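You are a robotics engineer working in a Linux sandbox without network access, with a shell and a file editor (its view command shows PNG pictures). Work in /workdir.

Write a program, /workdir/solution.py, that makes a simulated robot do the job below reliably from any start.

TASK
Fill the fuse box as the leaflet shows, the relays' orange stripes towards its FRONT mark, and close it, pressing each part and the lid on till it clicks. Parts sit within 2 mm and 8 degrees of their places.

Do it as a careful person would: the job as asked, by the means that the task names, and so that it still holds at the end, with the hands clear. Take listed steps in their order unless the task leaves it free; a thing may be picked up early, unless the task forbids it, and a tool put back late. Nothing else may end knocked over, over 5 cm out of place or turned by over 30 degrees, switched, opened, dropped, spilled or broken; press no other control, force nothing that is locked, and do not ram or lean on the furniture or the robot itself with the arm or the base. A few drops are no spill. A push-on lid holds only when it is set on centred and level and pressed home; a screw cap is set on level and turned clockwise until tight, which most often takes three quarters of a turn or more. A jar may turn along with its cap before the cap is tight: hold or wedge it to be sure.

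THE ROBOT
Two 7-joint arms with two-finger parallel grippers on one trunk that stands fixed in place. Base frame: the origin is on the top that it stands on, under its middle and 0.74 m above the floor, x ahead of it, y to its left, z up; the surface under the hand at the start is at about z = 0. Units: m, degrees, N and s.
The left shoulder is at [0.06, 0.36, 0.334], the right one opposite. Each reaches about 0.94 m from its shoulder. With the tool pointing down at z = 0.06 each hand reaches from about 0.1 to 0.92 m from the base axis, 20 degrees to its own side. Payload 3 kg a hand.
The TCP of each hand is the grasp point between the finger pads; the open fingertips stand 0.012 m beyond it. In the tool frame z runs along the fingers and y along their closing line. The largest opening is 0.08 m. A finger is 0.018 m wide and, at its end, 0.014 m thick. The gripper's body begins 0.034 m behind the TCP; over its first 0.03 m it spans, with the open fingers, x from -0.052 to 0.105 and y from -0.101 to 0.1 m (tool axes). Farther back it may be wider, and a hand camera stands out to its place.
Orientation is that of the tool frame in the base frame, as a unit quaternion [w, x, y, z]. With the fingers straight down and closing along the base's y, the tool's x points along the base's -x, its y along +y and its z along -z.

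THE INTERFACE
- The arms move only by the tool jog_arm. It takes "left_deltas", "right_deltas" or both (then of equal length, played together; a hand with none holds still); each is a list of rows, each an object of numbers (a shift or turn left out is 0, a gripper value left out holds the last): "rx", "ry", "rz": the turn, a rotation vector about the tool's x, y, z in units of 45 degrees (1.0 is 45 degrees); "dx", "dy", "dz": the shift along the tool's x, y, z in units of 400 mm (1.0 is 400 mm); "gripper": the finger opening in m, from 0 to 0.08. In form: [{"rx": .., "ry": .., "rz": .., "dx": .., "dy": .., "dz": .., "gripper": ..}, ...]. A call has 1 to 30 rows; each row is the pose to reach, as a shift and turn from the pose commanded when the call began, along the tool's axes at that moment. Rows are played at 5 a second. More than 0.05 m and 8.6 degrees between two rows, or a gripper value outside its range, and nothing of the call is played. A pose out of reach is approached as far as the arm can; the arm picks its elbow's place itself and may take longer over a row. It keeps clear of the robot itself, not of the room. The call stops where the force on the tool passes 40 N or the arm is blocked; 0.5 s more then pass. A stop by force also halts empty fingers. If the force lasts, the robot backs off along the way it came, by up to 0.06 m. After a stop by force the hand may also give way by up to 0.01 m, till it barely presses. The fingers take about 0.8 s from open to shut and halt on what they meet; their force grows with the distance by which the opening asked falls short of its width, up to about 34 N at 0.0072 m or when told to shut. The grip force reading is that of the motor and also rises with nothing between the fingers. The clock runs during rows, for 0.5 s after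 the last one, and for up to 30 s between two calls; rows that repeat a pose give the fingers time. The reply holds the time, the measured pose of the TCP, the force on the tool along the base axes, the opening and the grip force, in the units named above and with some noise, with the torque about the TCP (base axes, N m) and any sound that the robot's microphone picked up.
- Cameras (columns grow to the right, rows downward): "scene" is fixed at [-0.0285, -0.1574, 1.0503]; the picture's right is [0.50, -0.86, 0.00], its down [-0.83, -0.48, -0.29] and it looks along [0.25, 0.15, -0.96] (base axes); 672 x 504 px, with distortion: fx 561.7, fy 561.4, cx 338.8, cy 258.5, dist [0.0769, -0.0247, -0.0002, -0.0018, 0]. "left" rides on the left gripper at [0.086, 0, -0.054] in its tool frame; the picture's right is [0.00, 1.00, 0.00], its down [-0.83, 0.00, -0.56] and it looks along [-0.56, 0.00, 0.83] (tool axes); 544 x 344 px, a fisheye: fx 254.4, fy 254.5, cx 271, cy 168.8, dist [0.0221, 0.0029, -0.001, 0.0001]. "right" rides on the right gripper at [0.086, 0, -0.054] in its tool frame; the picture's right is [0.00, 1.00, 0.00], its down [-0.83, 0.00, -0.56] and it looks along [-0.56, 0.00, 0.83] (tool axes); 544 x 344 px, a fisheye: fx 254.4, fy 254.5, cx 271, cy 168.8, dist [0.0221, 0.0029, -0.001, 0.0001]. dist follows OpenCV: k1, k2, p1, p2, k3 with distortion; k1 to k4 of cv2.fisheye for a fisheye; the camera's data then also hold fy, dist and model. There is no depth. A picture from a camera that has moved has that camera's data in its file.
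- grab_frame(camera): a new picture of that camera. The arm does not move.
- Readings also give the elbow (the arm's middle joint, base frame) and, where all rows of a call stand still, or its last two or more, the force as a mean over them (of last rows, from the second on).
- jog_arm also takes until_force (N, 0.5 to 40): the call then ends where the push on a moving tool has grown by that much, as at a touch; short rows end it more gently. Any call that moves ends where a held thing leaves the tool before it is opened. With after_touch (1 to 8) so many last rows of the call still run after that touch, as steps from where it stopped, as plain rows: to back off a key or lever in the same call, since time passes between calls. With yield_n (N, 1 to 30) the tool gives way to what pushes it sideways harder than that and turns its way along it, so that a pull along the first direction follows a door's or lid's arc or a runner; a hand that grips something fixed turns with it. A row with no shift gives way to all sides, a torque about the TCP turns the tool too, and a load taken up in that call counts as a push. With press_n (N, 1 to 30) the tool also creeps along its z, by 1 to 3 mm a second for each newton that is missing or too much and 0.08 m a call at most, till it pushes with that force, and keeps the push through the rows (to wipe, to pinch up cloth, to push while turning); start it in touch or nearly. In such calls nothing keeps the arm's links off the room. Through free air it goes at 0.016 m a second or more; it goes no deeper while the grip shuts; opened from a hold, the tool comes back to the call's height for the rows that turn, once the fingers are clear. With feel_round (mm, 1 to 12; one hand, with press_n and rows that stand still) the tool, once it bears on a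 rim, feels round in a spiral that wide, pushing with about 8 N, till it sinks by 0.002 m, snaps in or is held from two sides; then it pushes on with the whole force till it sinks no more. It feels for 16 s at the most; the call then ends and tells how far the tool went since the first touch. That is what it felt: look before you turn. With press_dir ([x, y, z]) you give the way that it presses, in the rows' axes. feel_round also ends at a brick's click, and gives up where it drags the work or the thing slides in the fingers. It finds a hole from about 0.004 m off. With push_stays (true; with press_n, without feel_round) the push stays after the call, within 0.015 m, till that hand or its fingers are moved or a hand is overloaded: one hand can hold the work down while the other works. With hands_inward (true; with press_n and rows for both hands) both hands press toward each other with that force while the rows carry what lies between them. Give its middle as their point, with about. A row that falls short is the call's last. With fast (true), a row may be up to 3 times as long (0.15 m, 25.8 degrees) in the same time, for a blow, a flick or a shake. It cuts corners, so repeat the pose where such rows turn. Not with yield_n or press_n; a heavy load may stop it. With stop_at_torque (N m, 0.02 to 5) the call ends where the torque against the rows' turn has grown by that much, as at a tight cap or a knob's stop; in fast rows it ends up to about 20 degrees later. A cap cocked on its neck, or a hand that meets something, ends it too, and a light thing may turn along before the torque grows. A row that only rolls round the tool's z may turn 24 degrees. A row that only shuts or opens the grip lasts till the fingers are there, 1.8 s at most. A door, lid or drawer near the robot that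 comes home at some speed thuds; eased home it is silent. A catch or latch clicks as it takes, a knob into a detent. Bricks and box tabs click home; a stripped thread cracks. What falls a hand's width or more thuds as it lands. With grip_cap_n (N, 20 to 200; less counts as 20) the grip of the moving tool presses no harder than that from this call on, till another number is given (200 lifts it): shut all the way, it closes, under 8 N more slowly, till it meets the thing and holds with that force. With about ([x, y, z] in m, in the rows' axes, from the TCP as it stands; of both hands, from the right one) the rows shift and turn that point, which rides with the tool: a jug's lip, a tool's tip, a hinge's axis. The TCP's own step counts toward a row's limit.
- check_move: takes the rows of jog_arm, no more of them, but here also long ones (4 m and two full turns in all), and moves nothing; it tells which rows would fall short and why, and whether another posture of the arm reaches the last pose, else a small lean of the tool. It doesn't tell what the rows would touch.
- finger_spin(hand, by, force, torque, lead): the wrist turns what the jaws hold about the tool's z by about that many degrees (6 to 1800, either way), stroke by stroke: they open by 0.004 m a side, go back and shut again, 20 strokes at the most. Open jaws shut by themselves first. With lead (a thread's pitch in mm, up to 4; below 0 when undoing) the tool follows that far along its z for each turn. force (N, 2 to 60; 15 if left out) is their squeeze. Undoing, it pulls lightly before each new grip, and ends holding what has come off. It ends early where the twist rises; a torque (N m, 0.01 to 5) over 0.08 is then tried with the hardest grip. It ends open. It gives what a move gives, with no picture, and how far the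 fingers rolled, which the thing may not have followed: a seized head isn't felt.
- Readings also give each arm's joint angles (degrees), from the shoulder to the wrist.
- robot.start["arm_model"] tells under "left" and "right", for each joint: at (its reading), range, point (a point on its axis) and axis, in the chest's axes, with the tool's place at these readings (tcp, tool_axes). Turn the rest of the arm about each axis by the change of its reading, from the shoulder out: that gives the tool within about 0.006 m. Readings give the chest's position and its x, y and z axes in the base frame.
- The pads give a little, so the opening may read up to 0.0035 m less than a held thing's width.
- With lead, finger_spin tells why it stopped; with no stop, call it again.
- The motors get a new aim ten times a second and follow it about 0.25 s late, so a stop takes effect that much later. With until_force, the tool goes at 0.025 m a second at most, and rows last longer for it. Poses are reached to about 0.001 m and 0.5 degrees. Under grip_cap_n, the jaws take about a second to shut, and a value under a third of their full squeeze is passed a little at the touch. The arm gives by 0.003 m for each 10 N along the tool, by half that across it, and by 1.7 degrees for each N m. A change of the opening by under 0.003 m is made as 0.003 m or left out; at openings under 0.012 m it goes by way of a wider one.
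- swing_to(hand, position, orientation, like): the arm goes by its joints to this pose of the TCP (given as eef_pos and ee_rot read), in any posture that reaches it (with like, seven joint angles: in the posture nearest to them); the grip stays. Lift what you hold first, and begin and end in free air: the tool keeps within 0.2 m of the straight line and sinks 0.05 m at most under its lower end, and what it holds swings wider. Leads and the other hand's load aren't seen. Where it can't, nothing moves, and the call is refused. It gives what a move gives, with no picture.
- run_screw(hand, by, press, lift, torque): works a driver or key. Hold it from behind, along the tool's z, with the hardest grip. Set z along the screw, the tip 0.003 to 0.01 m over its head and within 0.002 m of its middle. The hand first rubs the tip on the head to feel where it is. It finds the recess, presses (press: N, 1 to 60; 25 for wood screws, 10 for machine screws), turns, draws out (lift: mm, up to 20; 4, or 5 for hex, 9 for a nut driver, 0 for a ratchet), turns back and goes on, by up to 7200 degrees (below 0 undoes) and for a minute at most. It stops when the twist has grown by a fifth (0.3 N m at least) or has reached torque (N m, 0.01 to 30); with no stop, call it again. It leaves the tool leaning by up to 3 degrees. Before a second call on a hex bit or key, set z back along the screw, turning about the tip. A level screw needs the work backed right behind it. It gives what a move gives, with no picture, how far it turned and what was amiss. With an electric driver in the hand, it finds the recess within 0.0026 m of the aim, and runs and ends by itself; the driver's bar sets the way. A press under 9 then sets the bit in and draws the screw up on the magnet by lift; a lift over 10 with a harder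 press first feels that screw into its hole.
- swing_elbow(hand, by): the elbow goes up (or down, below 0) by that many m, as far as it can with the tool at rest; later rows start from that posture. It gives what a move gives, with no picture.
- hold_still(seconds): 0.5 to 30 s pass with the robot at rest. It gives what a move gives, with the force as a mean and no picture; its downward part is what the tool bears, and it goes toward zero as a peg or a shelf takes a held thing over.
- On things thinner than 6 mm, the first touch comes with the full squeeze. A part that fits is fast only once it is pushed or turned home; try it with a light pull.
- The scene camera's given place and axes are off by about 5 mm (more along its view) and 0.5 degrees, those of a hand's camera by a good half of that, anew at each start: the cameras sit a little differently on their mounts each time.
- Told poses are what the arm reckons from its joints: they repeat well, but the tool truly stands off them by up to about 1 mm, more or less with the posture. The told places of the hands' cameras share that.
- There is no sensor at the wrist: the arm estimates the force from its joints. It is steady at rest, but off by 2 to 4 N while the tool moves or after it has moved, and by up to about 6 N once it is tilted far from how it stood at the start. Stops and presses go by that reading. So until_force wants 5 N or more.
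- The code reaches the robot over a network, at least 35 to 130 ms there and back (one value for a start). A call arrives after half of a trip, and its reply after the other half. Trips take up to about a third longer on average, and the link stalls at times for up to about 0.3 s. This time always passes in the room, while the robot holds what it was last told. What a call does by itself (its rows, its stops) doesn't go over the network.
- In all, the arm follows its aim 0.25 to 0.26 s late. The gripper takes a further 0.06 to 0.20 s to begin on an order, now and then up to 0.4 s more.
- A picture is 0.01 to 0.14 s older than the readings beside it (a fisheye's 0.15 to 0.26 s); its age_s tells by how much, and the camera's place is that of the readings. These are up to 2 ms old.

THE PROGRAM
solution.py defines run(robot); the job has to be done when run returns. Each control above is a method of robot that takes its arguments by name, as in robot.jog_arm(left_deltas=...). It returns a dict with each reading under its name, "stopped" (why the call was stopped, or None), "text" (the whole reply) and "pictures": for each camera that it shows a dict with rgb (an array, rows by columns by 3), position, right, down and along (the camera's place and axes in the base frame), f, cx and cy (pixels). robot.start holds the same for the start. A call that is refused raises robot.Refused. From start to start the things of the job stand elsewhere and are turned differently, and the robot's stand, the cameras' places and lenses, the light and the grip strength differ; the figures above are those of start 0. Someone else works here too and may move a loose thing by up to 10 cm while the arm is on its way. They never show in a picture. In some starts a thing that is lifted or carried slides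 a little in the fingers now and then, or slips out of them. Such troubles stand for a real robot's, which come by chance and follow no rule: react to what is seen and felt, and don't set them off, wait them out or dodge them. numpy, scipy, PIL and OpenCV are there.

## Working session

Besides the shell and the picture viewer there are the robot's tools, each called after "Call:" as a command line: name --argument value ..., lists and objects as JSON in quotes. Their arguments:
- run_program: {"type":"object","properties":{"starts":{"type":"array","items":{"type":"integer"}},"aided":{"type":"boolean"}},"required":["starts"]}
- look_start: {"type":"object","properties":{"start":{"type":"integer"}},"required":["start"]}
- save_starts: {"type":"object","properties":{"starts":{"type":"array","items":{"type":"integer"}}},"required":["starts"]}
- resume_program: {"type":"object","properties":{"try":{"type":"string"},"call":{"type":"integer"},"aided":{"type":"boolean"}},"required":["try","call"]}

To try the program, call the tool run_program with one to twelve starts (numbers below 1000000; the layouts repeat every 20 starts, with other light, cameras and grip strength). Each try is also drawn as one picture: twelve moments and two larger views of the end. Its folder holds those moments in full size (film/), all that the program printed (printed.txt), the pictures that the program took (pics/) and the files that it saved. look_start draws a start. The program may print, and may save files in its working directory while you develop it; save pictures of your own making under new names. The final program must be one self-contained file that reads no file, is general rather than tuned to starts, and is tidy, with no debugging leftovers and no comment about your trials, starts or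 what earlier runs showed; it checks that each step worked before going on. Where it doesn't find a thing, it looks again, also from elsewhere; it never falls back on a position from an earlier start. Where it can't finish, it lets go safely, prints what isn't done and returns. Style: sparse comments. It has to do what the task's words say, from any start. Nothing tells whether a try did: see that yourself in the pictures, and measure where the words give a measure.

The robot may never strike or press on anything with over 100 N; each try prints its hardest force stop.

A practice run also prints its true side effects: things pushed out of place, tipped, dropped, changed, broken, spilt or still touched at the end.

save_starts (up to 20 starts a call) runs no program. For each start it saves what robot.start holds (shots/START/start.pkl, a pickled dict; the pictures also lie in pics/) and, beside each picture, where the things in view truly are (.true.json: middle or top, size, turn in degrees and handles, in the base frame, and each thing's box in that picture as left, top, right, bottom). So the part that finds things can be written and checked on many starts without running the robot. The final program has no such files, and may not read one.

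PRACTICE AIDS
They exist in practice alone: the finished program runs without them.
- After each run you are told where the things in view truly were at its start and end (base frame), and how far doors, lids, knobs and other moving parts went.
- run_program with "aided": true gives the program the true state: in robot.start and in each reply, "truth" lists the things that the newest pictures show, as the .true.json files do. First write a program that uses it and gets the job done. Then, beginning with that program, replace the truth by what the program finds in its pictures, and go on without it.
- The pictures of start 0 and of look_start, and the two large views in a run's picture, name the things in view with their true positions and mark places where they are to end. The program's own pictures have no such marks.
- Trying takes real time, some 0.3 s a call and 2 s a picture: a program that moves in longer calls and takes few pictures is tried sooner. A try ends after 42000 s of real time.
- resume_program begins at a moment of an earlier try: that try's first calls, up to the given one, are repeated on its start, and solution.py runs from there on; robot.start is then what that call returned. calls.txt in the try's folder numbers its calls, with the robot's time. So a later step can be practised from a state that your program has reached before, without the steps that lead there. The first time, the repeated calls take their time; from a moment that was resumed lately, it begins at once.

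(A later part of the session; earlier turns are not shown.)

```bash
cd /workdir && wc -l src/*.py && cat src/a_kit.py src/b_view.py
```

```text
  162 src/a_kit.py
  204 src/b_view.py
  352 src/c_parts.py
  214 src/d_arm.py
  156 src/e_job.py
  220 src/f_plan.py
  120 src/g_find.py
  357 src/h_job.py
 1785 total
"""Fill the fuse box as its leaflet shows and close it. Lengths are in mm."""
import time
from contextlib import suppress
from dataclasses import dataclass, replace
from functools import cache, cached_property
from itertools import islice, product

import cv2
import numpy as np
from scipy.optimize import least_squares
from scipy.spatial.transform import Rotation


class Setback(Exception):
    """A step did not work and has to be tried again."""


class Slipped(Setback):
    """What was held has left the fingers."""


# ---------------------------------------------------------------- geometry

X, Y, Z = np.eye(3)


def turn(axis, degrees):
    return Rotation.from_rotvec(np.multiply(axis, degrees), degrees=True).as_matrix()


def turn_of(matrix):
    return Rotation.from_matrix(matrix).as_rotvec(degrees=True)


def norm(v):
    return np.linalg.norm(v, axis=-1)


def grid(*axes):
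    return np.stack(np.meshgrid(*axes, indexing="ij"), -1).astype(float)


class Pose:
    def __init__(self, p=(0, 0, 0), R=np.eye(3)):
        self.p, self.R = np.array(p, float), R

    def __matmul__(self, other):
        if isinstance(other, Pose):
            return Pose(self @ other.p, self.R @ other.R)
        return np.asarray(other) @ self.R.T + self.p

    def __add__(self, shift):
        return Pose(self.p + shift, self.R)

    @property
    def inv(self):
        return Pose(-self.p @ self.R, self.R.T)

    def nudged(self, v):
        """Shifted and turned by six numbers in its own axes."""
        return self @ Pose(v[:3], turn(v[3:6], 1))

    def towards(self, other, share):
        spin = turn(turn_of(self.R.T @ other.R), share)
        return Pose(self.p + share * (other.p - self.p), self.R @ spin)

    def gap(self, other):
        return norm(other.p - self.p), norm(turn_of(self.R.T @ other.R))


class Solid:
    """A cuboid. Without a colour it may look like anything."""

    def __init__(self, pose, size, colour=None):
        self.pose, self.half, self.colour = pose, np.array(size, float) / 2, colour

    @classmethod
    def between(cls, low, high, colour=None):
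        return cls(Pose(np.add(low, high) / 2), np.abs(np.subtract(high, low)), colour)

    @classmethod
    def standing(cls, x, y, length, width, foot, top, colour=None):
        return cls(Pose((x, y, (foot + top) / 2)), (length, width, top - foot), colour)

    def placed(self, frame, colour=None):
        return Solid(frame @ self.pose, 2 * self.half, colour or self.colour)

    def corners(self):
        return self.pose @ (grid(*[(-1, 1)] * 3).reshape(-1, 3) * self.half)

    def skin(self, spacing):
        counts = np.ceil(2 * self.half / spacing).astype(int) + 1
        unit = grid(*[np.linspace(-1, 1, n) for n in counts]).reshape(-1, 3)
        return self.pose @ (unit[np.abs(unit).max(1) == 1] * self.half)

    def dots(self, spacing):
        """Evenly scattered surface points, each with its normal and its share of the area."""
        rows = []
        for normal in np.r_[np.eye(3), -np.eye(3)]:
            area = 4 * self.half[normal == 0].prod()
            count = np.arange(max(1, round(area / spacing ** 2))) + 0.5
            unit = np.tile(normal, (len(count), 1))
            unit[:, normal == 0] = 2 * np.c_[count / len(count), count * 0.618034 % 1] - 1
            rows += [np.r_[self.pose @ (u * self.half), normal, area / len(count)] for u in unit]
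        return np.array(rows)

    def distance(self, points):
        out = np.abs(self.pose.inv @ points) - self.half
        return norm(np.maximum(out, 0)) + np.minimum(out.max(-1), 0)

    def entry(self, origin, rays):
        """How far each ray runs before it enters; inf where it misses."""
        start, way = self.pose.inv @ origin, rays @ self.pose.R + 1e-12
        a, b = (-self.half - start) / way, (self.half - start) / way
        near, far = np.minimum(a, b).max(-1), np.maximum(a, b).min(-1)
        return np.where((near < far) & (near > 0), near, np.inf)


class Post(Solid):
    """An upright cylinder, for keeping clear of."""

    def distance(self, points):
        return norm((points - self.pose.p)[..., :2]) - self.half[0]


def first_hit(solids, origin, rays):
    return np.min([s.entry(origin, rays) for s in solids] + [np.full(rays.shape[:-1], np.inf)], 0)


def clearance(solids, points, most=20):
    low, high = points.min(0) - most, points.max(0) + most
    near = [s for s in solids
            if np.all(np.abs(s.pose.p - (low + high) / 2)
                      < (high - low) / 2 + np.abs(s.pose.R) @ s.half)]
    return min([s.distance(points).min() for s in near] + [most])


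# ---------------------------------------------------------------- the kit
# Kit frame: origin on the table under the box's middle, FRONT towards -x.

BOARD_TOP, BOX_TOP = 12, 50
BOX_SIZE = (121, 216)
LABEL_ROWS = (
    (18.8, (86.1, 42.2, -2.0, -37.6, -66.0, -93.9), (11, 9.5, 14.5, 9, 14, 11)),
    (-17.3, (86.5, 43.5, 0.6, -42.9, -86.0), (10, 10, 10, 10, 10)),
    (-57.3, (94.5, 67.5, 40.9, 13.7, -13.5, -40.2, -67.9, -94.5), (10, 10, 7.5, 10, 10, 10, 11, 10)),
)
LABELS = np.array([(x, y, BOX_TOP) for x, ys, _ in LABEL_ROWS for y in ys])
LABEL_REACH = np.concatenate([row[2] for row in LABEL_ROWS])

BOARD = Solid.standing(79, -6.5, 313, 537, 0, BOARD_TOP, "board")
BOX = [Solid.standing(0, 0, 129, 223, BOARD_TOP, 43.5, "box"),
       Solid.standing(0, 0, *BOX_SIZE, 43.5, BOX_TOP, "box")]
CRADLE = ([Solid.standing(0, y, 60, 8, BOARD_TOP, 26, "white") for y in (-117, 117)]
          + [Solid.standing(x, y, 8, 30, BOARD_TOP, 26, "white") for x in (-70, 70) for y in (-83.5, 83.5)])
PRINT = [Solid.standing(x, y, 8, 2 * reach + 2, BOX_TOP, BOX_TOP + 0.1, "white")
         for (x, y, _), reach in zip(LABELS, LABEL_REACH)]
FILLED_BOX = Solid.standing(0, 0, *BOX_SIZE, BOARD_TOP, 64)
LEAFLET = Solid(Pose((240, 0, 0), turn(Y, 30.5)) @ Pose((10, 0, 155)), (20, 520, 320))
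ROOM = [Solid.between((-500, -900, -200), (500, 900, 0), "wood"),
        Solid.between((430, -900, 0), (630, 900, 900)),
        Solid.between((-500, -815, 0), (500, -615, 900)), LEAFLET]


# ---------------------------------------------------------------- hands and cameras

DOWN = np.diag([-1.0, 1.0, -1.0])
TIP, WRIST = 12.9, -215
CAMERA = Pose((86, 0, -54.6), turn(Y, -34.24) @ turn(Z, 90))
PALM = [Solid.between((-33, -101, -140), (33, 101, -34)),
        Solid.between((-53, -32, -140), (106, 32, -34))]


def fingers(opening):
    inner = opening / 2
    return [Solid.between((-width, side * (inner + near), low), (width, side * (inner + far), high))
            for side in (-1, 1)
            for width, near, far, low, high in ((9, 0, 14, -8, TIP), (10.5, 3, 24, -20, -8),
                                                (10.5, 12, 34, -34, -20))]


class View:
    """A fisheye picture with the pose of the hand that took it."""

    def __init__(self, picture, tool, mount, opening):
        self.rgb, self.opening = picture["rgb"].astype(np.float32), opening
        self.focal = np.array([picture["f"], picture["fy"]])
        self.middle = np.array([picture["cx"], picture["cy"]])
        self.warp = np.r_[picture["dist"][::-1], 1]
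        self.size = np.array(self.rgb.shape[1::-1])
        self.grey = self.rgb.mean(-1)
        self.set_pose(tool, mount)

    def set_pose(self, tool, mount):
        self.tool, self.pose = tool, tool @ mount
        self.hand = [s.placed(tool, "grey") for s in fingers(self.opening) + PALM[:1]]

    @property
    def all_pixels(self):
        return grid(*map(np.arange, self.size)).transpose(1, 0, 2)

    @cached_property
    def all_rays(self):
        return self.rays(self.all_pixels).astype(np.float32)

    def project(self, points, pose=None):
        q = (pose or self.pose).inv @ points
        radius = norm(q[..., :2]) + 1e-9
        angle = np.arctan2(radius, q[..., 2])
        scale = angle * np.polyval(self.warp, angle ** 2) / radius
        return q[..., :2] * scale[..., None] * self.focal + self.middle

    def rays(self, pixels):
        flat = (pixels - self.middle) / self.focal
        angle = bent = norm(flat) + 1e-9
        for _ in range(5):
            angle = bent / np.polyval(self.warp, angle ** 2)
        return np.concatenate([flat * (np.sin(angle) / bent)[..., None],
                               np.cos(angle)[..., None]], -1) @ self.pose.R.T

    def covers(self, pixels):
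        inside = np.all((pixels > 3) & (pixels < self.size - 4), -1)
        return inside & (norm((pixels - self.middle) / self.focal) < 1.04)

    def sees(self, points, solids=()):
        rays = points - self.pose.p
        free = first_hit(self.hand + list(solids), self.pose.p, rays / norm(rays)[..., None])
        return self.covers(self.project(points)) & (free > norm(rays) - 1)


def sample(image, pixels, method=cv2.INTER_LINEAR):
    flat = pixels.reshape(len(pixels), -1, 2).astype(np.float32)
    values = cv2.remap(image, flat[..., 0], flat[..., 1], method)
    return values.reshape(pixels.shape[:-1] + image.shape[2:])


# ---------------------------------------------------------------- finding the box

def find_box(view):
    """Rough pose of the kit: a dark rectangle with the white labels on it."""
    step = 1.5
    plan = grid(np.arange(0, 620, step), np.arange(-400, 400, step), [BOX_TOP])[:, :, 0]
    seen = view.sees(plan)
    image = np.log(sample(view.grey, view.project(plan)) + 10)
    image = np.where(seen, image - np.median(image[seen]), 0).astype(np.float32)
    cells = grid(*[np.arange(-96, 97) * step] * 2)
    outside = (np.abs(cells) - np.divide(BOX_SIZE, 2)).max(-1)
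    text = np.any([np.all(np.abs(cells - label[:2]) < (3.5, reach - 1), -1)
                   for label, reach in zip(LABELS, LABEL_REACH)], 0)
    blank, around = (outside < 0) & ~text, (outside > 8) & (outside < 20)
    pattern = (text / text.sum() + 0.5 * around / around.sum()
               - 1.5 * blank / blank.sum()).astype(np.float32)

    def match(yaw):
        turned = cv2.warpAffine(pattern, cv2.getRotationMatrix2D((96, 96), yaw, 1), pattern.shape)
        score = cv2.filter2D(image, -1, turned, borderType=cv2.BORDER_CONSTANT)
        return score.max(), yaw, plan.reshape(-1, 3)[score.argmax()] * (1, 1, 0)

    rough = max(map(match, range(-180, 180, 5)), key=lambda m: m[0])[1]
    _, yaw, place = max(map(match, rough + np.arange(-3, 3.1, 0.5)), key=lambda m: m[0])
    return Pose(place, turn(Z, yaw))


def read_labels(view, kit):
    """The socket labels that are in plain sight, and their pixel centres."""
    points, pixels = [], []
    for label, reach in zip(LABELS, LABEL_REACH):
        centre = label
        patch = grid(np.linspace(-6.3, 6.3, 43), np.linspace(-reach - 0.6, reach + 0.6, 75), [0])[:, :, 0]
        if not view.sees(kit @ (centre + patch[::21, ::37])).all():
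            continue
        for _ in range(5):
            grey = sample(view.grey, view.project(kit @ (centre + patch)))
            dark, bright = np.percentile(grey, (35, 98))
            ink = np.clip(grey - dark - 0.15 * (bright - dark), 0, None) + 1e-6
            peak = cv2.dilate(cv2.GaussianBlur(grey, (0, 0), 1).max(0)[None], np.ones((1, 17)))
            ink /= np.maximum(cv2.GaussianBlur(peak, (0, 0), 5) - dark, 10)
            centre = centre + np.tensordot(ink, patch, 2) / ink.sum()
        if bright > dark + 25 and np.percentile(grey[[0, -1]], 95) < dark + 0.35 * (bright - dark):
            points.append(label)
            pixels.append(view.project(kit @ centre))
    return np.reshape(points, (-1, 3)), np.reshape(pixels, (-1, 2))


def levelled(pose):
    return Pose(pose.p * (1, 1, 0), turn(Z, turn_of(pose.R)[2]))


def align(view, box, read, leeway):
    """The box's pose as this one view has it, and how many of the points read in it agree."""
    start, move = box, np.zeros(6)
    for _ in range(3):
        points, pixels = read(box)

        def misses(v):
            return np.r_[(view.project(start.nudged(v) @ points) - pixels).ravel() / 0.25, v / leeway]

        move = least_squares(misses, move, loss="soft_l1").x
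        box = start.nudged(move)
    return box, int(np.sum(norm(view.project(box @ points) - pixels) < 0.8))


def fit_labels(view, box, leeway=(8, 8, 8, 1, 1, 2)):
    return align(view, box, lambda guess: read_labels(view, guess), leeway)


class Lettering:
    """The look of the empty box's labels, half by half, to find them again where parts hide some."""
    STEP, REACH = 0.25, 16
    SPOTS = np.concatenate([LABELS + side * LABEL_REACH[:, None] * Y for side in (-0.45, 0.45)])
    PATCH = STEP * grid(range(-13 - REACH, 17 + REACH), range(-22 - REACH, 23 + REACH), [0])[:, :, 0]
    CORE = np.s_[REACH:-REACH, REACH:-REACH]

    def __init__(self):
        self.looks = np.zeros((len(self.SPOTS),) + self.PATCH[self.CORE].shape[:2], np.float32)

    def patches(self, view, box, solids=()):
        rim = self.SPOTS[:, None] + grid((-4, 0, 4.5), (-6, -2, 2, 6), [0]).reshape(-1, 3)
        for index in np.flatnonzero(view.sees(box @ rim, solids).all(1)):
            yield index, np.sqrt(sample(view.grey, view.project(box @ (self.SPOTS[index] + self.PATCH))))

    def learn(self, view, box):
        box, count = fit_labels(view, box)
        for index, patch in self.patches(view, box) if count >= 6 else ():
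            core = patch[self.CORE]
            self.looks[index] += (core - core.mean()) * (150 / norm(box @ self.SPOTS[index] - view.pose.p)) ** 8

    def read(self, view, box, solids):
        points, pixels = [], []
        for index, patch in self.patches(view, box, solids):
            match = cv2.matchTemplate(patch, self.looks[index], cv2.TM_CCOEFF_NORMED)
            peak = np.array(np.unravel_index(match.argmax(), match.shape)) - self.REACH
            if self.looks[index].any() and match.max() > 0.8 and np.abs(peak).max() < self.REACH:
                points.append(self.SPOTS[index])
                pixels.append(view.project(box @ (points[-1] + (*self.STEP * peak, 0))))
        return np.reshape(points, (-1, 3)), np.reshape(pixels, (-1, 2))

    def fit(self, view, box, solids):
        return align(view, box, lambda guess: self.read(view, guess, solids), (1.5, 1.5, 0.3, 0.08, 0.08, 0.4))


def fit_mount(views, kit, mount):
    """Camera mount and kit pose from several views of the labels; the kit's height is known."""
    loose = (8, 8, 8, 2, 2, 1)
    readings = []
    for view in views:
        seen, count = fit_labels(view, kit, leeway=loose)
        if count >= 6:
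            points, pixels = read_labels(view, seen)
            good = norm(view.project(seen @ points) - pixels) < 0.8
            readings.append((view, points[good], pixels[good]))
    if len(readings) < 3:
        raise Setback("too few views show the box's labels")

    def unpack(v):
        return kit.nudged([v[0], v[1], 0, 0, 0, v[2]]), mount.nudged(v[3:9])

    def misses(v):
        box, camera = unpack(v)
        out = [v[3:6] / 5, v[6:9] / 0.6]
        for (view, points, pixels), slop in zip(readings, v[9:].reshape(-1, 6)):
            off = view.project(box @ points, view.tool.nudged(slop) @ camera) - pixels
            out += [off.ravel() / 0.15, slop[:3] / 0.3, slop[3:] / 0.05]
        return np.concatenate(out)

    return unpack(least_squares(misses, np.zeros(9 + 6 * len(readings))).x)
```

```bash
cd /workdir && cat src/c_parts.py src/d_arm.py
```

```text
# ---------------------------------------------------------------- colours

# Hue in degrees, least and most saturation.
TINTS = {"neutral": (90, 0, 0.02), "board": (172, 0.06, 0.09), "wood": (68, 0.07, 0.1),
         "pink": (10, 0.11, 0.3), "red": (34, 0.2, 1), "amber": (57, 0.16, 1),
         "yellow": (81, 0.19, 1), "green": (160, 0.19, 1), "blue": (249, 0.14, 1)}
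LIGHT = ("neutral", "grey", "white", "label")
AMBER = ("amber", "orange", "brown", "brass")
LOOKALIKES = {**dict.fromkeys(LIGHT, LIGHT + ("black", "box")), **dict.fromkeys(AMBER, AMBER),
              **dict.fromkeys(("grey", "white"), LIGHT + ("black",)), "black": ("black", "box")}


def colour_maps(rgb, on_board, on_box):
    """For each colour, how much each pixel speaks for it, from -1 to 1."""
    def gap(chroma, name):
        hue, least, most = TINTS[name]
        turned = chroma * np.complex64(np.exp(-1j * np.radians(hue)))
        return np.abs(turned - np.clip(turned.real, least, most)) + (on_board & (name == "wood"))

    smooth = cv2.GaussianBlur(rgb, (0, 0), 0.7) + 4
    red, green, blue = np.moveaxis(smooth, -1, 0)
    chroma = 0.707 * (red - green) + 0.408j * (red + green - 2 * blue)
    total, value = smooth.sum(-1), smooth.max(-1)
    board, wood = (gap(chroma / total, name) < 0.03 for name in ("board", "wood"))
    ground = np.float32((board | wood) & (value > 0.5 * np.median(value))) + 1e-6
    lit = ground * value / (1 + 0.4 * wood)
    light = (cv2.blur(lit, (71, 71)) + 0.05 * lit.sum() / ground.sum()) / (cv2.blur(ground, (71, 71)) + 0.05)
    # Glare adds white but takes no colour away, so bright pixels are not scaled down.
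    chroma /= np.where(on_board, np.minimum(total, 2.8 * light), total)
    gaps = {name: gap(chroma, name) for name in TINTS}
    best, second = np.partition(list(gaps.values()), 1, axis=0)[:2]
    maps = {name: np.tanh((np.where(g > best, best, second) - g) / 0.025) for name, g in gaps.items()}

    if on_box.any():
        sheen = np.where(on_box, value, np.median(value[on_box])).clip(0, 255).astype(np.uint8)
        light = np.where(on_box, 3.6 * cv2.medianBlur(sheen, 101), light)

    def brighter(share):
        return np.tanh(np.log(value / light / share) / 0.25)

    maps["black"] = np.maximum(np.minimum(maps["neutral"], -brighter(0.7)),
                               np.minimum(np.maximum(maps["neutral"], maps["board"]), -brighter(0.35)))
    maps["grey"] = maps["white"] = np.minimum(maps["neutral"], brighter(0.45))
    maps["brown"] = np.minimum(maps["amber"], -brighter(1.4))
    maps["orange"] = np.minimum(maps["amber"], brighter(0.8))
    maps["label"] = np.maximum(maps["neutral"], np.minimum(maps["board"], 0))
    maps["brass"] = np.maximum(np.maximum(maps["amber"], maps["yellow"]), -0.25)
    return {name: m.astype(np.float32) for name, m in maps.items()}


class Sight:
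    """A view together with the known things that hide parts in it or look like them."""

    def __init__(self, view, things):
        self.view, self.maps = view, {}
        self.depth = np.full(view.grey.shape, 2000, np.float32)
        self.shows = np.full(view.grey.shape, -1)
        self.things = list(things) + view.hand
        rays = view.all_rays
        for index, solid in enumerate(self.things):
            way, radius = solid.pose.p - view.pose.p, norm(solid.half)
            cone = np.sqrt(way @ way - radius ** 2) if way @ way > radius ** 2 else -np.inf
            near = np.nonzero(rays @ way > cone)
            depth = solid.entry(view.pose.p, rays[near])
            front = depth < self.depth[near]
            near = near[0][front], near[1][front]
            self.depth[near], self.shows[near] = depth[front], index
        self.depth[~view.covers(view.all_pixels)] = 0
        on_board = self.showing(lambda colour: colour not in ("wood", None))
        on_box = self.showing(lambda colour: colour == "box")
        self.colours = colour_maps(view.rgb, cv2.erode(on_board, np.ones((5, 5))) > 0, on_box > 0)

    def showing(self, test):
        return np.array([test(thing.colour) for thing in self.things] + [False], np.uint8)[self.shows]

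    def evidence(self, colour):
        """Where a known thing explains the colour, it says nothing for a part."""
        if colour not in self.maps:
            alike = self.showing(lambda other: other is None or other in LOOKALIKES.get(colour, [colour]))
            self.maps[colour] = np.minimum(self.colours[colour], 1 - cv2.dilate(alike, np.ones((3, 3))))
        return self.maps[colour]

    def look_up(self, points):
        pixels = self.view.project(points).astype(np.float32)
        depth = cv2.remap(self.depth, pixels[..., 0], pixels[..., 1], cv2.INTER_NEAREST)
        return pixels, norm(points - self.view.pose.p) < depth + 1.5


# ---------------------------------------------------------------- the parts
# Part frame: origin in the middle of the top face, z out of it, a relay's stripe towards -x.

class Kind:
    """A shape: body, pins and the mark on its top.

    The fingers take it bite deep. Less than entry above its place, it is inside its socket.
    """

    def __init__(self, name, size, bite, entry, mark, pins=()):
        self.name, self.size, self.bite, self.entry = name, np.array(size, float), bite, entry
        self.body = Solid.standing(0, 0, *size[:2], -size[2], 0)
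        self.pins = [Solid.standing(x, 0, length, width, -size[2] - depth, -size[2], colour)
                     for x, length, width, depth, colour in pins]
        self.corners = np.concatenate([solid.corners() for solid in [self.body] + self.pins])
        self.height = -self.corners[:, 2].min()
        self.mark = Solid.standing(mark[0], 0, *mark[1:3], -0.01, 0.01, mark[3])
        self.keyed = mark[0] != 0
        body, mark = self.body.dots(np.cbrt(self.size.prod()) / 8), self.mark.dots(1.2)
        self.skins = [(None, body[self.mark.distance(body[:, :3]) > 0.5])]
        if self.mark.colour:
            self.skins.append((self.mark.colour, mark[mark[:, 5] > 0] * (1, 1, 1, 1, 1, 1, 2)))
        self.skins += [(pin.colour, pin.dots(pin.half[0] / 3)) for pin in self.pins]


CUBE = Kind("cube relay", (28, 28, 25), 9, 10, (-10.8, 3.4, 24.5, "amber"), [(0, 20, 20, 11, "brass")])
MICRO = Kind("micro relay", (22, 15, 25), 9, 10, (-7.8, 3, 11, "amber"), [(0, 16, 10, 11, "brass")])
CARTRIDGE = Kind("cartridge fuse", (12, 14, 22), 8, 7.5, (0, 7.5, 11.5, "label"))
BLADE = Kind("blade fuse", (19, 5, 12), 6, 7, (0, 6, 4, None), [(x, 5.2, 0.8, 7, "neutral") for x in (-4.6, 4.6)])
# The lid's handle is its body; the clear shell says nothing in a picture.
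LID = Kind("lid", (14, 56, 15), 10.5, 2.5, (0, 1, 1, None), [(0, 129, 223, 25, "white")])
LID.skins = LID.skins[:1]

# The holders on the board: the kind that each takes, its outside, and the height of its floor.
HOLDERS = [(kind, Solid.standing(*spot, length, width, BOARD_TOP, top, "white"), floor)
           for kind, length, width, top, floor, spots in (
               (CUBE, 37, 37, 24.5, 13, product((-28, 42, 112), [235])),
               (MICRO, 29, 26.5, 24.5, 13, product((-28, 42, 112), [168])),
               (CARTRIDGE, 22.5, 24.5, 17, 12, ((127, -160), (127, -205), (127, -250), (177, -182), (177, -228))),
               (BLADE, 28, 14, 20.3, 13.5, product((-28, 47), (-152, -188, -224, -260))))
           for spot in spots]


class Part:
    """A part, its place in the box's frame, and where it was last seen in the kit's frame."""

    def __init__(self, kind, colour, place):
        self.kind, self.colour, self.place = kind, colour, Pose(place)
        self.name, self.depth = f"{colour} {kind.name}", BOX_TOP + kind.height - place[2]
        self.pose, self.home, self.tried = None, False, []
        self.places = [self.place @ Pose(R=turn(Z, yaw)) for yaw in (0, 180)[:2 - kind.keyed]]

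    def solids(self, pose):
        return [self.kind.body.placed(pose, self.colour)] + [pin.placed(pose) for pin in self.kind.pins]

    def rate(self, p, R, sights, thin=1, marks=True):
        return agreement(self.kind, self.colour, p, R, sights, thin, marks)[0]

    def quality(self, pose, sights):
        """From -1 to 1, how well the pictures bear out this pose."""
        score, area = agreement(self.kind, self.colour, pose.p[None], pose.R[None], sights)
        return score[0] / (area[0] + 150)

    def right_way_round(self, pose, sights):
        """The pose turned about its z so that the stripe is where the pictures show it."""
        yaws = range(0, 360, 90 if self.kind is CUBE else 180 if self.kind.keyed else 360)
        poses = [pose @ Pose(R=turn(Z, yaw)) for yaw in yaws]
        scores = [self.quality(turned, sights) + 0.02 * (turned is poses[0]) for turned in poses]
        if len(poses) > 1: print("stripe", np.array(scores))
        return poses[np.argmax(scores)]

    def snap(self, pose, sights, leeway):
        kind = self.kind
        marked = [kind.mark] * bool(kind.mark.colour) + kind.pins * (not kind.keyed)
        ways = (np.array(leeway[:3]) > 0.5) * (sights[-1].view.pose.R.T[:2] @ pose.R)
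        starts = [pose] + [pose @ Pose(step * way / norm(way)) for way in ways for step in (-1.2, 1.2)]
        return max((snap([kind.body] + marked, start, sights, leeway) for start in starts), key=lambda f: f[0])[1]

    def fit(self, pose, sights, floors, spread, thin=1, marks=True):
        def rate(p, R):
            corners = self.kind.corners @ R.transpose(0, 2, 1) + p[:, None]
            sunk = floor_under(corners.mean(1), floors) - corners[..., 2].min(1)
            return self.rate(p, R, sights, thin, marks) - 40 * np.maximum(sunk, 0) ** 2

        return climb(rate, pose, spread, self.kind.body.pose.p)


def leaflet_plan():
    """The parts in the leaflet's order; each row runs from the left to the right."""
    rows = ((CUBE, "black grey black", 41.5, (86.2, 42.2, -1.8), 63),
            (MICRO, "blue white blue", 41.5, (-37.8, -65.8, -93.8), 63),
            (CARTRIDGE, "green pink yellow blue red", 0.4, (86.4, 43.2, 0, -43.2, -86.4), 63),
            (BLADE, "red blue orange yellow red green brown blue", -37.5, np.arange(94.5, -95, -27), 58),
            (LID, "black", 0, [0], 83.5))
    return [Part(kind, colour, (x, y, top))
            for kind, colours, x, ys, top in rows for colour, y in zip(colours.split(), ys)]


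def agreement(kind, colour, p, R, sights, thin=1, marks=True):
    """For many poses: the picture area for the part less that against it, and their sum."""
    score, area = np.zeros((2, len(p)))
    for sight in sights:
        eye = np.einsum("bi,bij->bj", sight.view.pose.p - p, R)
        for shade, dots in kind.skins[:None if marks else 1]:
            dots = dots[::thin]
            rays = eye[:, None] - dots[:, :3]
            reach = norm(rays)
            weight = np.maximum((rays * dots[:, 3:6]).sum(-1), 0) * dots[:, 6] * thin * 250 ** 2 / reach ** 3
            if shade and dots[0, 2] < -1:
                weight *= np.isinf(kind.body.entry(dots[:, :3], rays))
            pixels, visible = sight.look_up(dots[:, :3] @ R.transpose(0, 2, 1) + p[:, None])
            weight *= visible
            evidence = weight * sample(sight.evidence(shade or colour), pixels)
            score += evidence.sum(1)
            area += np.abs(evidence).sum(1)
    return score, area


def climb(rate, pose, spread, centre, rounds=7):
    """Random search for the best-rated pose near a given one."""
    rng, mean, spread = np.random.default_rng(0), np.zeros(6), np.array(spread, float)
    for _ in range(rounds):
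        moves = mean + spread * rng.normal(size=(70, 6))
        moves[0] = mean
        R = turn(moves[:, 3:], 1) @ pose.R
        p = pose @ centre + moves[:, :3] - R @ centre
        scores = rate(p, R)
        elite = moves[np.argsort(-scores)[:10]]
        mean, spread = elite.mean(0), 0.45 * spread + 0.55 * elite.std(0)
    best = scores.argmax()
    return scores[best], Pose(p[best], R[best])


def outline(body, view):
    """Points on the visible edges of a cuboid, in its own frame, and the edges' directions."""
    eye, points, ways = body.pose.inv @ view.pose.p, [np.zeros((0, 3))], [np.zeros((0, 3))]
    for way in np.eye(3):
        for corner in grid(*[(0,) if along else (-1, 1) for along in way]).reshape(-1, 3):
            if np.any(eye * corner > body.half) and (body.half[2] > 0.1 or corner[2] > 0):
                ends = view.project(body.pose @ ((corner + [way, -way]) * body.half))
                count = int(min(norm(ends[0] - ends[1]) / 5, 12))
                shares = (np.arange(count) + 0.5) / max(count, 1) * 1.7 - 0.85
                points.append((corner + shares[:, None] * way) * body.half)
                ways.append(np.tile(way, (count, 1)))
    return np.concatenate(points), np.concatenate(ways)


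def find_edges(view, points, ways, reach):
    """The nearest strong edge across each point: its pixel, its normal and its weight."""
    pixels = view.project(points)
    along = view.project(points + 0.1 * ways) - pixels
    along /= norm(along)[:, None]
    across, steps = along[:, ::-1] * (1, -1), np.arange(-reach - 1, reach + 1.01, 0.25)
    strip = (pixels[:, None, None] + steps[:, None, None] * across[:, None, None]
             + np.arange(-2, 3)[:, None] * along[:, None, None])
    light = (sample(view.rgb, strip, cv2.INTER_CUBIC).mean(2).clip(0) + 6) ** 1.6
    profile = light / (3 * light.mean(1, keepdims=True) ** 0.7)
    slope, steps = norm(profile[:, 6:] - profile[:, :-6]), steps[4:-4]
    before, here, after = slope[:, :-2], slope[:, 1:-1], slope[:, 2:]
    strength = (here > before) * (here >= after) * here * np.exp(-(steps / reach) ** 2)
    shifts = steps + 0.125 * (before - after) / np.minimum(before - 2 * here + after, -1e-6)
    shift = np.clip(shifts[np.arange(len(points)), strength.argmax(1)], -reach, reach)
    return pixels + shift[:, None] * across, across, np.minimum(strength.max(1), 1)


def snap(solids, pose, sights, leeway):
    """Refine a pose by laying the edges of its cuboids on those in the pictures; gives a score too."""
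    move = np.zeros(6)
    for reach in (3, 2, 1.5):
        edges, now = [], pose.nudged(move)
        for sight, solid in product(sights, solids):
            points, ways = outline(solid.placed(now), sight.view)
            if len(points):
                points = solid.pose @ points
                visible = sight.look_up((now @ points)[None])[1][0]
                if solid is not solids[0]:
                    rays = now.inv @ sight.view.pose.p - points
                    visible &= np.isinf(solids[0].entry(points + 0.002 * rays, rays))
                pixels, across, weight = find_edges(sight.view, now @ points, ways @ now.R.T, reach)
                edges.append((sight.view, points, pixels, across * (weight * visible)[:, None]))

        def misses(v):
            at = pose.nudged(v)
            return np.concatenate([((view.project(at @ points) - pixels) * across).sum(1)
                                   for view, points, pixels, across in edges])

        for _ in range(4):
            off = misses(move)
            slopes = np.array([misses(move + 0.01 * step) - off for step in np.eye(6)]) / 0.01
            trust, stiff = 1 / (0.25 + (2 * off / reach) ** 2), 1 / np.square(leeway)
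            move -= np.linalg.solve(slopes * trust @ slopes.T + np.diag(stiff), slopes * trust @ off + stiff * move)
    weights = np.concatenate([norm(across) for *_, across in edges])
    return weights @ np.exp(-(misses(move) / (weights + 1e-9)) ** 2), pose.nudged(move)


# ---------------------------------------------------------------- searching

def floor_under(points, floors):
    """The height of the highest of the level solids under each point."""
    tops = [np.where(np.all(np.abs(s.pose.inv @ points)[..., :2] < s.half[:2], -1), s.pose.p[2] + s.half[2], 0)
            for s in floors]
    return np.max(tops, 0)


def laid_flat(kind, pose, floors):
    """The nearest pose in which the part lies flat on the floor under it."""
    up, middle = pose.R[2], pose @ kind.body.pose.p
    axis = np.sign(up) * (np.abs(up) == np.abs(up).max())
    R = Rotation.align_vectors([Z], [pose.R @ axis])[0].as_matrix() @ pose.R
    flat = Pose(middle - R @ kind.body.pose.p, R)
    return flat + Z * (floor_under(middle, floors) - (flat @ kind.corners)[:, 2].min())


def likely_spots(part, sights, floors, middle, reach):
    """Where several pictures agree on the part's colour."""
    plan = middle * (1, 1, 0) + grid(*[np.arange(-r, r + 1, 2) for r in reach], [0])[:, :, 0]
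    plan[..., 2] = floor_under(plan, floors)
    kind, layers = part.kind, []
    for height in (kind.size.min() / 2, kind.height - kind.size[2] / 2):
        total, count = np.zeros((2,) + plan.shape[:2])
        for sight in sights:
            pixels, visible = sight.look_up(plan + height * Z)
            weight = visible * (200 / norm(plan - sight.view.pose.p)) ** 2
            total += weight * sample(sight.evidence(part.colour), pixels)
            count += weight
        layers.append(cv2.GaussianBlur(np.maximum(total / (count + 0.7), 0), (0, 0), kind.size.mean() / 8))
    votes, spots = np.max(layers, 0), []
    while len(spots) < 4 and votes.max() > 0.1:
        spots.append(plan.reshape(-1, 3)[votes.argmax()])
        votes[norm(plan[..., :2] - spots[-1][:2]) < kind.size.max()] = 0
    return spots


def nearest(sights, point, count=6):
    seeing = [sight for sight in sights if sight.view.sees(point[None])[0]]
    return sorted(seeing, key=lambda sight: norm(sight.view.pose.p - point))[:count]


def resting_poses(part, sights, floors, spot):
    """Scored poses of the part at rest near a spot, the best first: the shape decides, then the marks."""
    kind, found = part.kind, []
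    offsets = np.arange(-2, 3) * kind.size.max() / 7
    trials = grid(offsets, offsets, [0, 6, 12.5], np.arange(0, 180, 15)).reshape(-1, 4)
    for attitude in (np.eye(3), turn(X, 180), turn(X, 90), turn(Y, 90)):
        R = turn(trials[:, 3:] * Z, 1) @ attitude
        p = (spot + trials[:, :3] - R @ kind.body.pose.p) * (1, 1, 0)
        p[:, 2] = floor_under(p + R @ kind.body.pose.p, floors) + trials[:, 2] - (kind.corners @ attitude[2]).min()
        best = part.rate(p, R, sights, 6, marks=False).argmax()
        found.append(part.fit(Pose(p[best], R[best]), sights, floors, (2, 2, 1.5, 3, 3, 7), 3, marks=False))
    return lookalikes(part, max(found, key=lambda f: f[0])[1], sights, floors)


def lookalikes(part, pose, sights, floors):
    """Scored poses that fill about the same space as this one, the best first."""
    kind, centre, found = part.kind, part.kind.body.pose, []
    for R in Rotation.create_group("O").as_matrix().round():
        twin = not kind.keyed and R[:, 0] @ (4, 2, 1) < 0
        if not twin and np.abs(np.abs(R) @ kind.size - kind.size).max() < 3.5:
            found.append(pose @ centre @ Pose(R=R) @ centre.inv)
    scores = part.rate(np.array([f.p for f in found]), np.array([f.R for f in found]), sights)
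    found = [part.fit(found[i], sights, floors, (2, 2, 1.2, 2, 2, 3), 2) for i in np.argsort(-scores)[:6]]
    return sorted(found, key=lambda f: -f[0])


# ---------------------------------------------------------------- the arms

GIVE, SPRAWL = 0.33, 0.1  # mm per newton that a pressing hand yields upwards, and away from its shoulder


class Chain:
    """Kinematics of one arm, for many poses at once."""
    REST = np.radians([0, -10, 0, 135, 0, 55, 0])
    MARGIN = np.radians([[25, 20, 25, 45, 25, 45, 35], [25, 20, 25, 16, 25, 25, 35]])

    def __init__(self, start, side):
        model = start["arm_model"][side]
        chest = Pose(np.multiply(start["chest position"], 1000), np.transpose(start["chest axes"]))
        self.zero, self.limits = np.radians(model["at"]), np.radians(model["range"]).T
        self.points = chest @ np.multiply(model["point"], 1000)
        self.axes = np.array(model["axis"]) @ chest.R.T
        self.tool = told_pose(start, side)

    def forward(self, q):
        R, t = np.tile(np.eye(3), (len(q), 1, 1)), np.zeros((len(q), 3))
        points, axes = [], []
        for point, axis, angle in zip(self.points, self.axes, (q - self.zero).T):
            points.append(R @ point + t)
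            axes.append(R @ axis)
            R = R @ Rotation.from_rotvec(angle[:, None] * axis).as_matrix()
            t = points[-1] - R @ point
        return R @ self.tool.p + t, R @ self.tool.R, np.stack(points, 1), np.stack(axes, 1)

    def crowding(self, q):
        low, high = self.limits[0] + self.MARGIN[0], self.limits[1] - self.MARGIN[1]
        return np.minimum(q - low, 0) / self.MARGIN[0] + np.maximum(q - high, 0) / self.MARGIN[1]

    def solve(self, poses):
        """Elbow-up joint angles for each pose and their strain, inf where out of reach."""
        p, R = np.array([g.p for g in poses]), np.array([g.R for g in poses])
        q = np.tile(self.REST, (len(poses), 1))
        wrist = p + WRIST * R[:, :, 2] - self.points[0]
        q[:, 0] = np.arctan2(wrist[:, 1], wrist[:, 0]) * self.axes[0, 2]
        rest = self.forward(q)[1].transpose(0, 2, 1) @ R
        q[:, 6] = (np.arctan2(rest[:, 1, 0] - rest[:, 0, 1], rest[:, 0, 0] + rest[:, 1, 1])
                   * (self.axes[6] @ self.tool.R[:, 2]))
        roll = self.limits[:, 6].mean()
        for count in range(45):
            at, facing, points, axes = self.forward(q)
            spin = Rotation.from_matrix(R @ facing.transpose(0, 2, 1)).as_rotvec()
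            error = np.c_[p - at, 300 * spin][..., None]
            J = np.concatenate([np.cross(axes, at[:, None] - points), 300 * axes], 2)
            inverse = J @ np.linalg.inv(J.transpose(0, 2, 1) @ J + 100 * np.eye(6))
            ease = (-0.25 * self.crowding(q) - q * (0, 0, 0.3, 0, 0.06, 0, 0))[..., None] * (count < 38)
            step = (ease + inverse @ (error - J.transpose(0, 2, 1) @ ease))[..., 0]
            q += step / np.maximum(np.abs(step).max(1, keepdims=True) / 0.35, 1)
            q[:, :6] = np.clip(q[:, :6], *self.limits[:, :6])
            q[:, 6] = (q[:, 6] - roll + np.pi) % (2 * np.pi) + roll - np.pi
        crowding = np.abs(self.crowding(q))
        strain = (crowding ** 2).sum(1) + 0.3 * q[:, 2] ** 2
        return q, np.where((norm(error[..., 0]) < 1) & (crowding.max(1) < 0.8), strain, np.inf)


def told_pose(reading, side):
    w, *xyz = reading[side + "_ee_rot"]
    return Pose(np.multiply(reading[side + "_eef_pos"], 1000), Rotation.from_quat([*xyz, w]).as_matrix())


def along(path, pace):
    """Poses a row apart on a chain of poses, easing into and out of a long way."""
    ends = np.cumsum([0] + [max(np.divide(a.gap(b), (pace, 7))) + 1e-6 for a, b in zip(path, path[1:])])
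    count = int(ends[-1]) + 1
    shares = np.linspace(0, 1, count + 1)[1:]
    if count > 1 and (pace > 20 or path[0].gap(path[-1])[1] > 15):
        shares = np.r_[0.3 / count, np.linspace(0, 1, count + 2)[1:-1], 1 - 0.2 / count, 1]
    spots = np.interp(shares * ends[-1], ends, range(len(path))) * (1 - 1e-9)
    return [path[int(spot)].towards(path[int(spot) + 1], spot % 1) for spot in spots]


class Link:
    """The robot with its newest readings, and whether a click has been heard."""

    def __init__(self, robot):
        self.robot, self.reading, self.clicked = robot, robot.start, False

    def call(self, name, **arguments):
        try:
            reply = getattr(self.robot, name)(**arguments)
        except self.robot.Refused as refusal:
            raise Setback(f"{name} was refused: {refusal}") from None
        if "left_eef_pos" in reply:
            self.reading = reply
        heard = [line for line in reply["text"].splitlines() if line.startswith("heard")]
        self.clicked |= any("snap" in line or "click" in line for line in heard)
        if "left the tool" in (reply.get("stopped") or ""):
            raise Slipped("a part slipped out of the fingers")
        return reply


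class Arm:
    """One arm. Its poses are in the common frame: the told pose plus a calibrated bias."""

    def __init__(self, link, side):
        self.link, self.side = link, side
        self.chain = Chain(link.reading, side)
        self.bias, self.mount = np.zeros(3), CAMERA
        self.aim = self.pose
        self.home = Pose((535, self.chain.points[0, 1], 430), DOWN)

    def read(self, name):
        return np.array(self.link.reading[f"{self.side}_{name}"])

    @property
    def pose(self):
        return told_pose(self.link.reading, self.side) + self.bias

    @property
    def opening(self):
        return 1000 * float(self.read("gripper_width"))

    @property
    def joints(self):
        return np.radians(self.read("joint angles"))

    @property
    def force(self):
        return self.read("wrist_force")

    def shift_bias(self, shift):
        self.bias, self.aim = self.bias + shift, self.aim + shift

    def rows(self, poses, grip=None):
        rows, last = [], 0
        for pose, opening in zip(poses, np.broadcast_to(grip, len(poses))):
            step = self.aim.inv @ pose
            spin = turn_of(step.R)
            last = spin if norm(spin - last) < 180 else spin - 360 * spin / norm(spin)
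            rows.append(dict(zip(("dx", "dy", "dz", "rx", "ry", "rz"), np.r_[step.p / 400, last / 45].tolist())))
            if opening is not None:
                rows[-1]["gripper"] = float(np.clip(opening, 0, 80)) / 1000
        return rows

    def play(self, poses, grip=None, **options):
        """Play one row for each pose; tells whether the call was stopped."""
        reply = self.link.call("jog_arm", **{self.side + "_deltas": self.rows(poses, grip)}, **options)
        off, skew = self.pose.gap(poses[-1])
        adrift = (off > 2.2 or skew > 1.2) and norm(self.force) < 5
        self.aim = self.pose if reply["stopped"] or adrift else poses[-1]
        return bool(reply["stopped"])

    def move(self, goal, pace=35, grip=None, via=()):
        """Go through free air."""
        for path in (via, ()):
            poses = along([self.aim, *path, goal], pace) + [goal]
            for first in range(0, len(poses), 30):
                if self.play(poses[first:first + 30], grip):
                    raise Setback(f"the {self.side} hand was stopped on its way")
            off, skew = self.pose.gap(goal)
            if off < 2.2 and skew < 1.2:
                return
        if off > 4 or skew > 2:
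            raise Setback(f"the {self.side} hand fell short")

    def reaches(self, poses):
        reply = self.link.call("check_move", **{self.side + "_deltas": self.rows(poses)})
        return "fall short" not in reply["text"]

    def raise_elbow(self, slack=55):
        """Bring the elbow back up if it has drifted sideways."""
        upright = self.chain.forward(self.chain.solve([self.aim])[0])[2][0, 3]
        if norm(self.chain.forward(self.joints[None])[2][0, 3] - upright) > slack:
            self.link.call("swing_elbow", hand=self.side, by=0.3)

    def grip(self, opening):
        self.play([self.aim] * 2, opening)

    def touch(self, goal, force=5):
        """Creep towards a pose; tells whether something was met."""
        return self.play(along([self.aim, goal], max(1.5, self.aim.gap(goal)[0] / 25)), until_force=force)

    def over(self, pose):
        return (self.pose.p - pose.p)[2]

    def braced(self, pose, force):
        """What to aim at in the plane so that the hand stays over the pose while it pushes."""
        outwards = (self.aim.p - self.chain.points[0]) * (1, 1, 0)
        return pose + -SPRAWL * max(force - 4, 0) * outwards / norm(outwards) + (self.aim.p - pose.p) * Z

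    def shove(self, pose, force):
        """Push harder than a press can, by aiming as deep as the arm gives under that force."""
        goal = self.braced(pose, force) + (self.pose.p - self.aim.p - GIVE * force) * Z
        self.play(along([self.aim, goal], 1) + [goal] * 2)

    def press(self, poses, force):
        """Push straight down with a force, or pull with a negative one, while following the poses in the plane."""
        poses = [self.braced(pose, force) for pose in poses]
        self.link.call("jog_arm", **{self.side + "_deltas": self.rows(poses)},
                       press_n=abs(force), press_dir=(-np.sign(force) * Z @ self.aim.R).tolist())
        self.aim = poses[-1] + (self.pose.p - poses[-1].p - GIVE * force) * Z

    def rest_on(self, spot):
        """Sink over a spot until something bears a light push; gives the height there."""
        for _ in range(3):
            self.press([spot] * int(np.clip(self.over(spot) / 2.5 + 4, 4, 20)), 7.5)
            if self.force[2] > 5:
                break
        return self.over(spot)

    def wiggle(self, spot, force, radius):
        """Press while going round in a small circle."""
        self.press([spot + radius * turn(Z, angle) @ X for angle in range(0, 540, 45)] + [spot] * 3, force)

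    def look(self):
        time.sleep(0.4)  # the picture lags behind the readings
        picture = self.link.call("grab_frame", camera=self.side)["pictures"][self.side]
        axes = Rotation.from_matrix(np.transpose([picture[k] for k in ("right", "down", "along")]))
        return View(picture, Pose(self.pose.p, axes.as_matrix() @ CAMERA.R.T), self.mount, self.opening)
```

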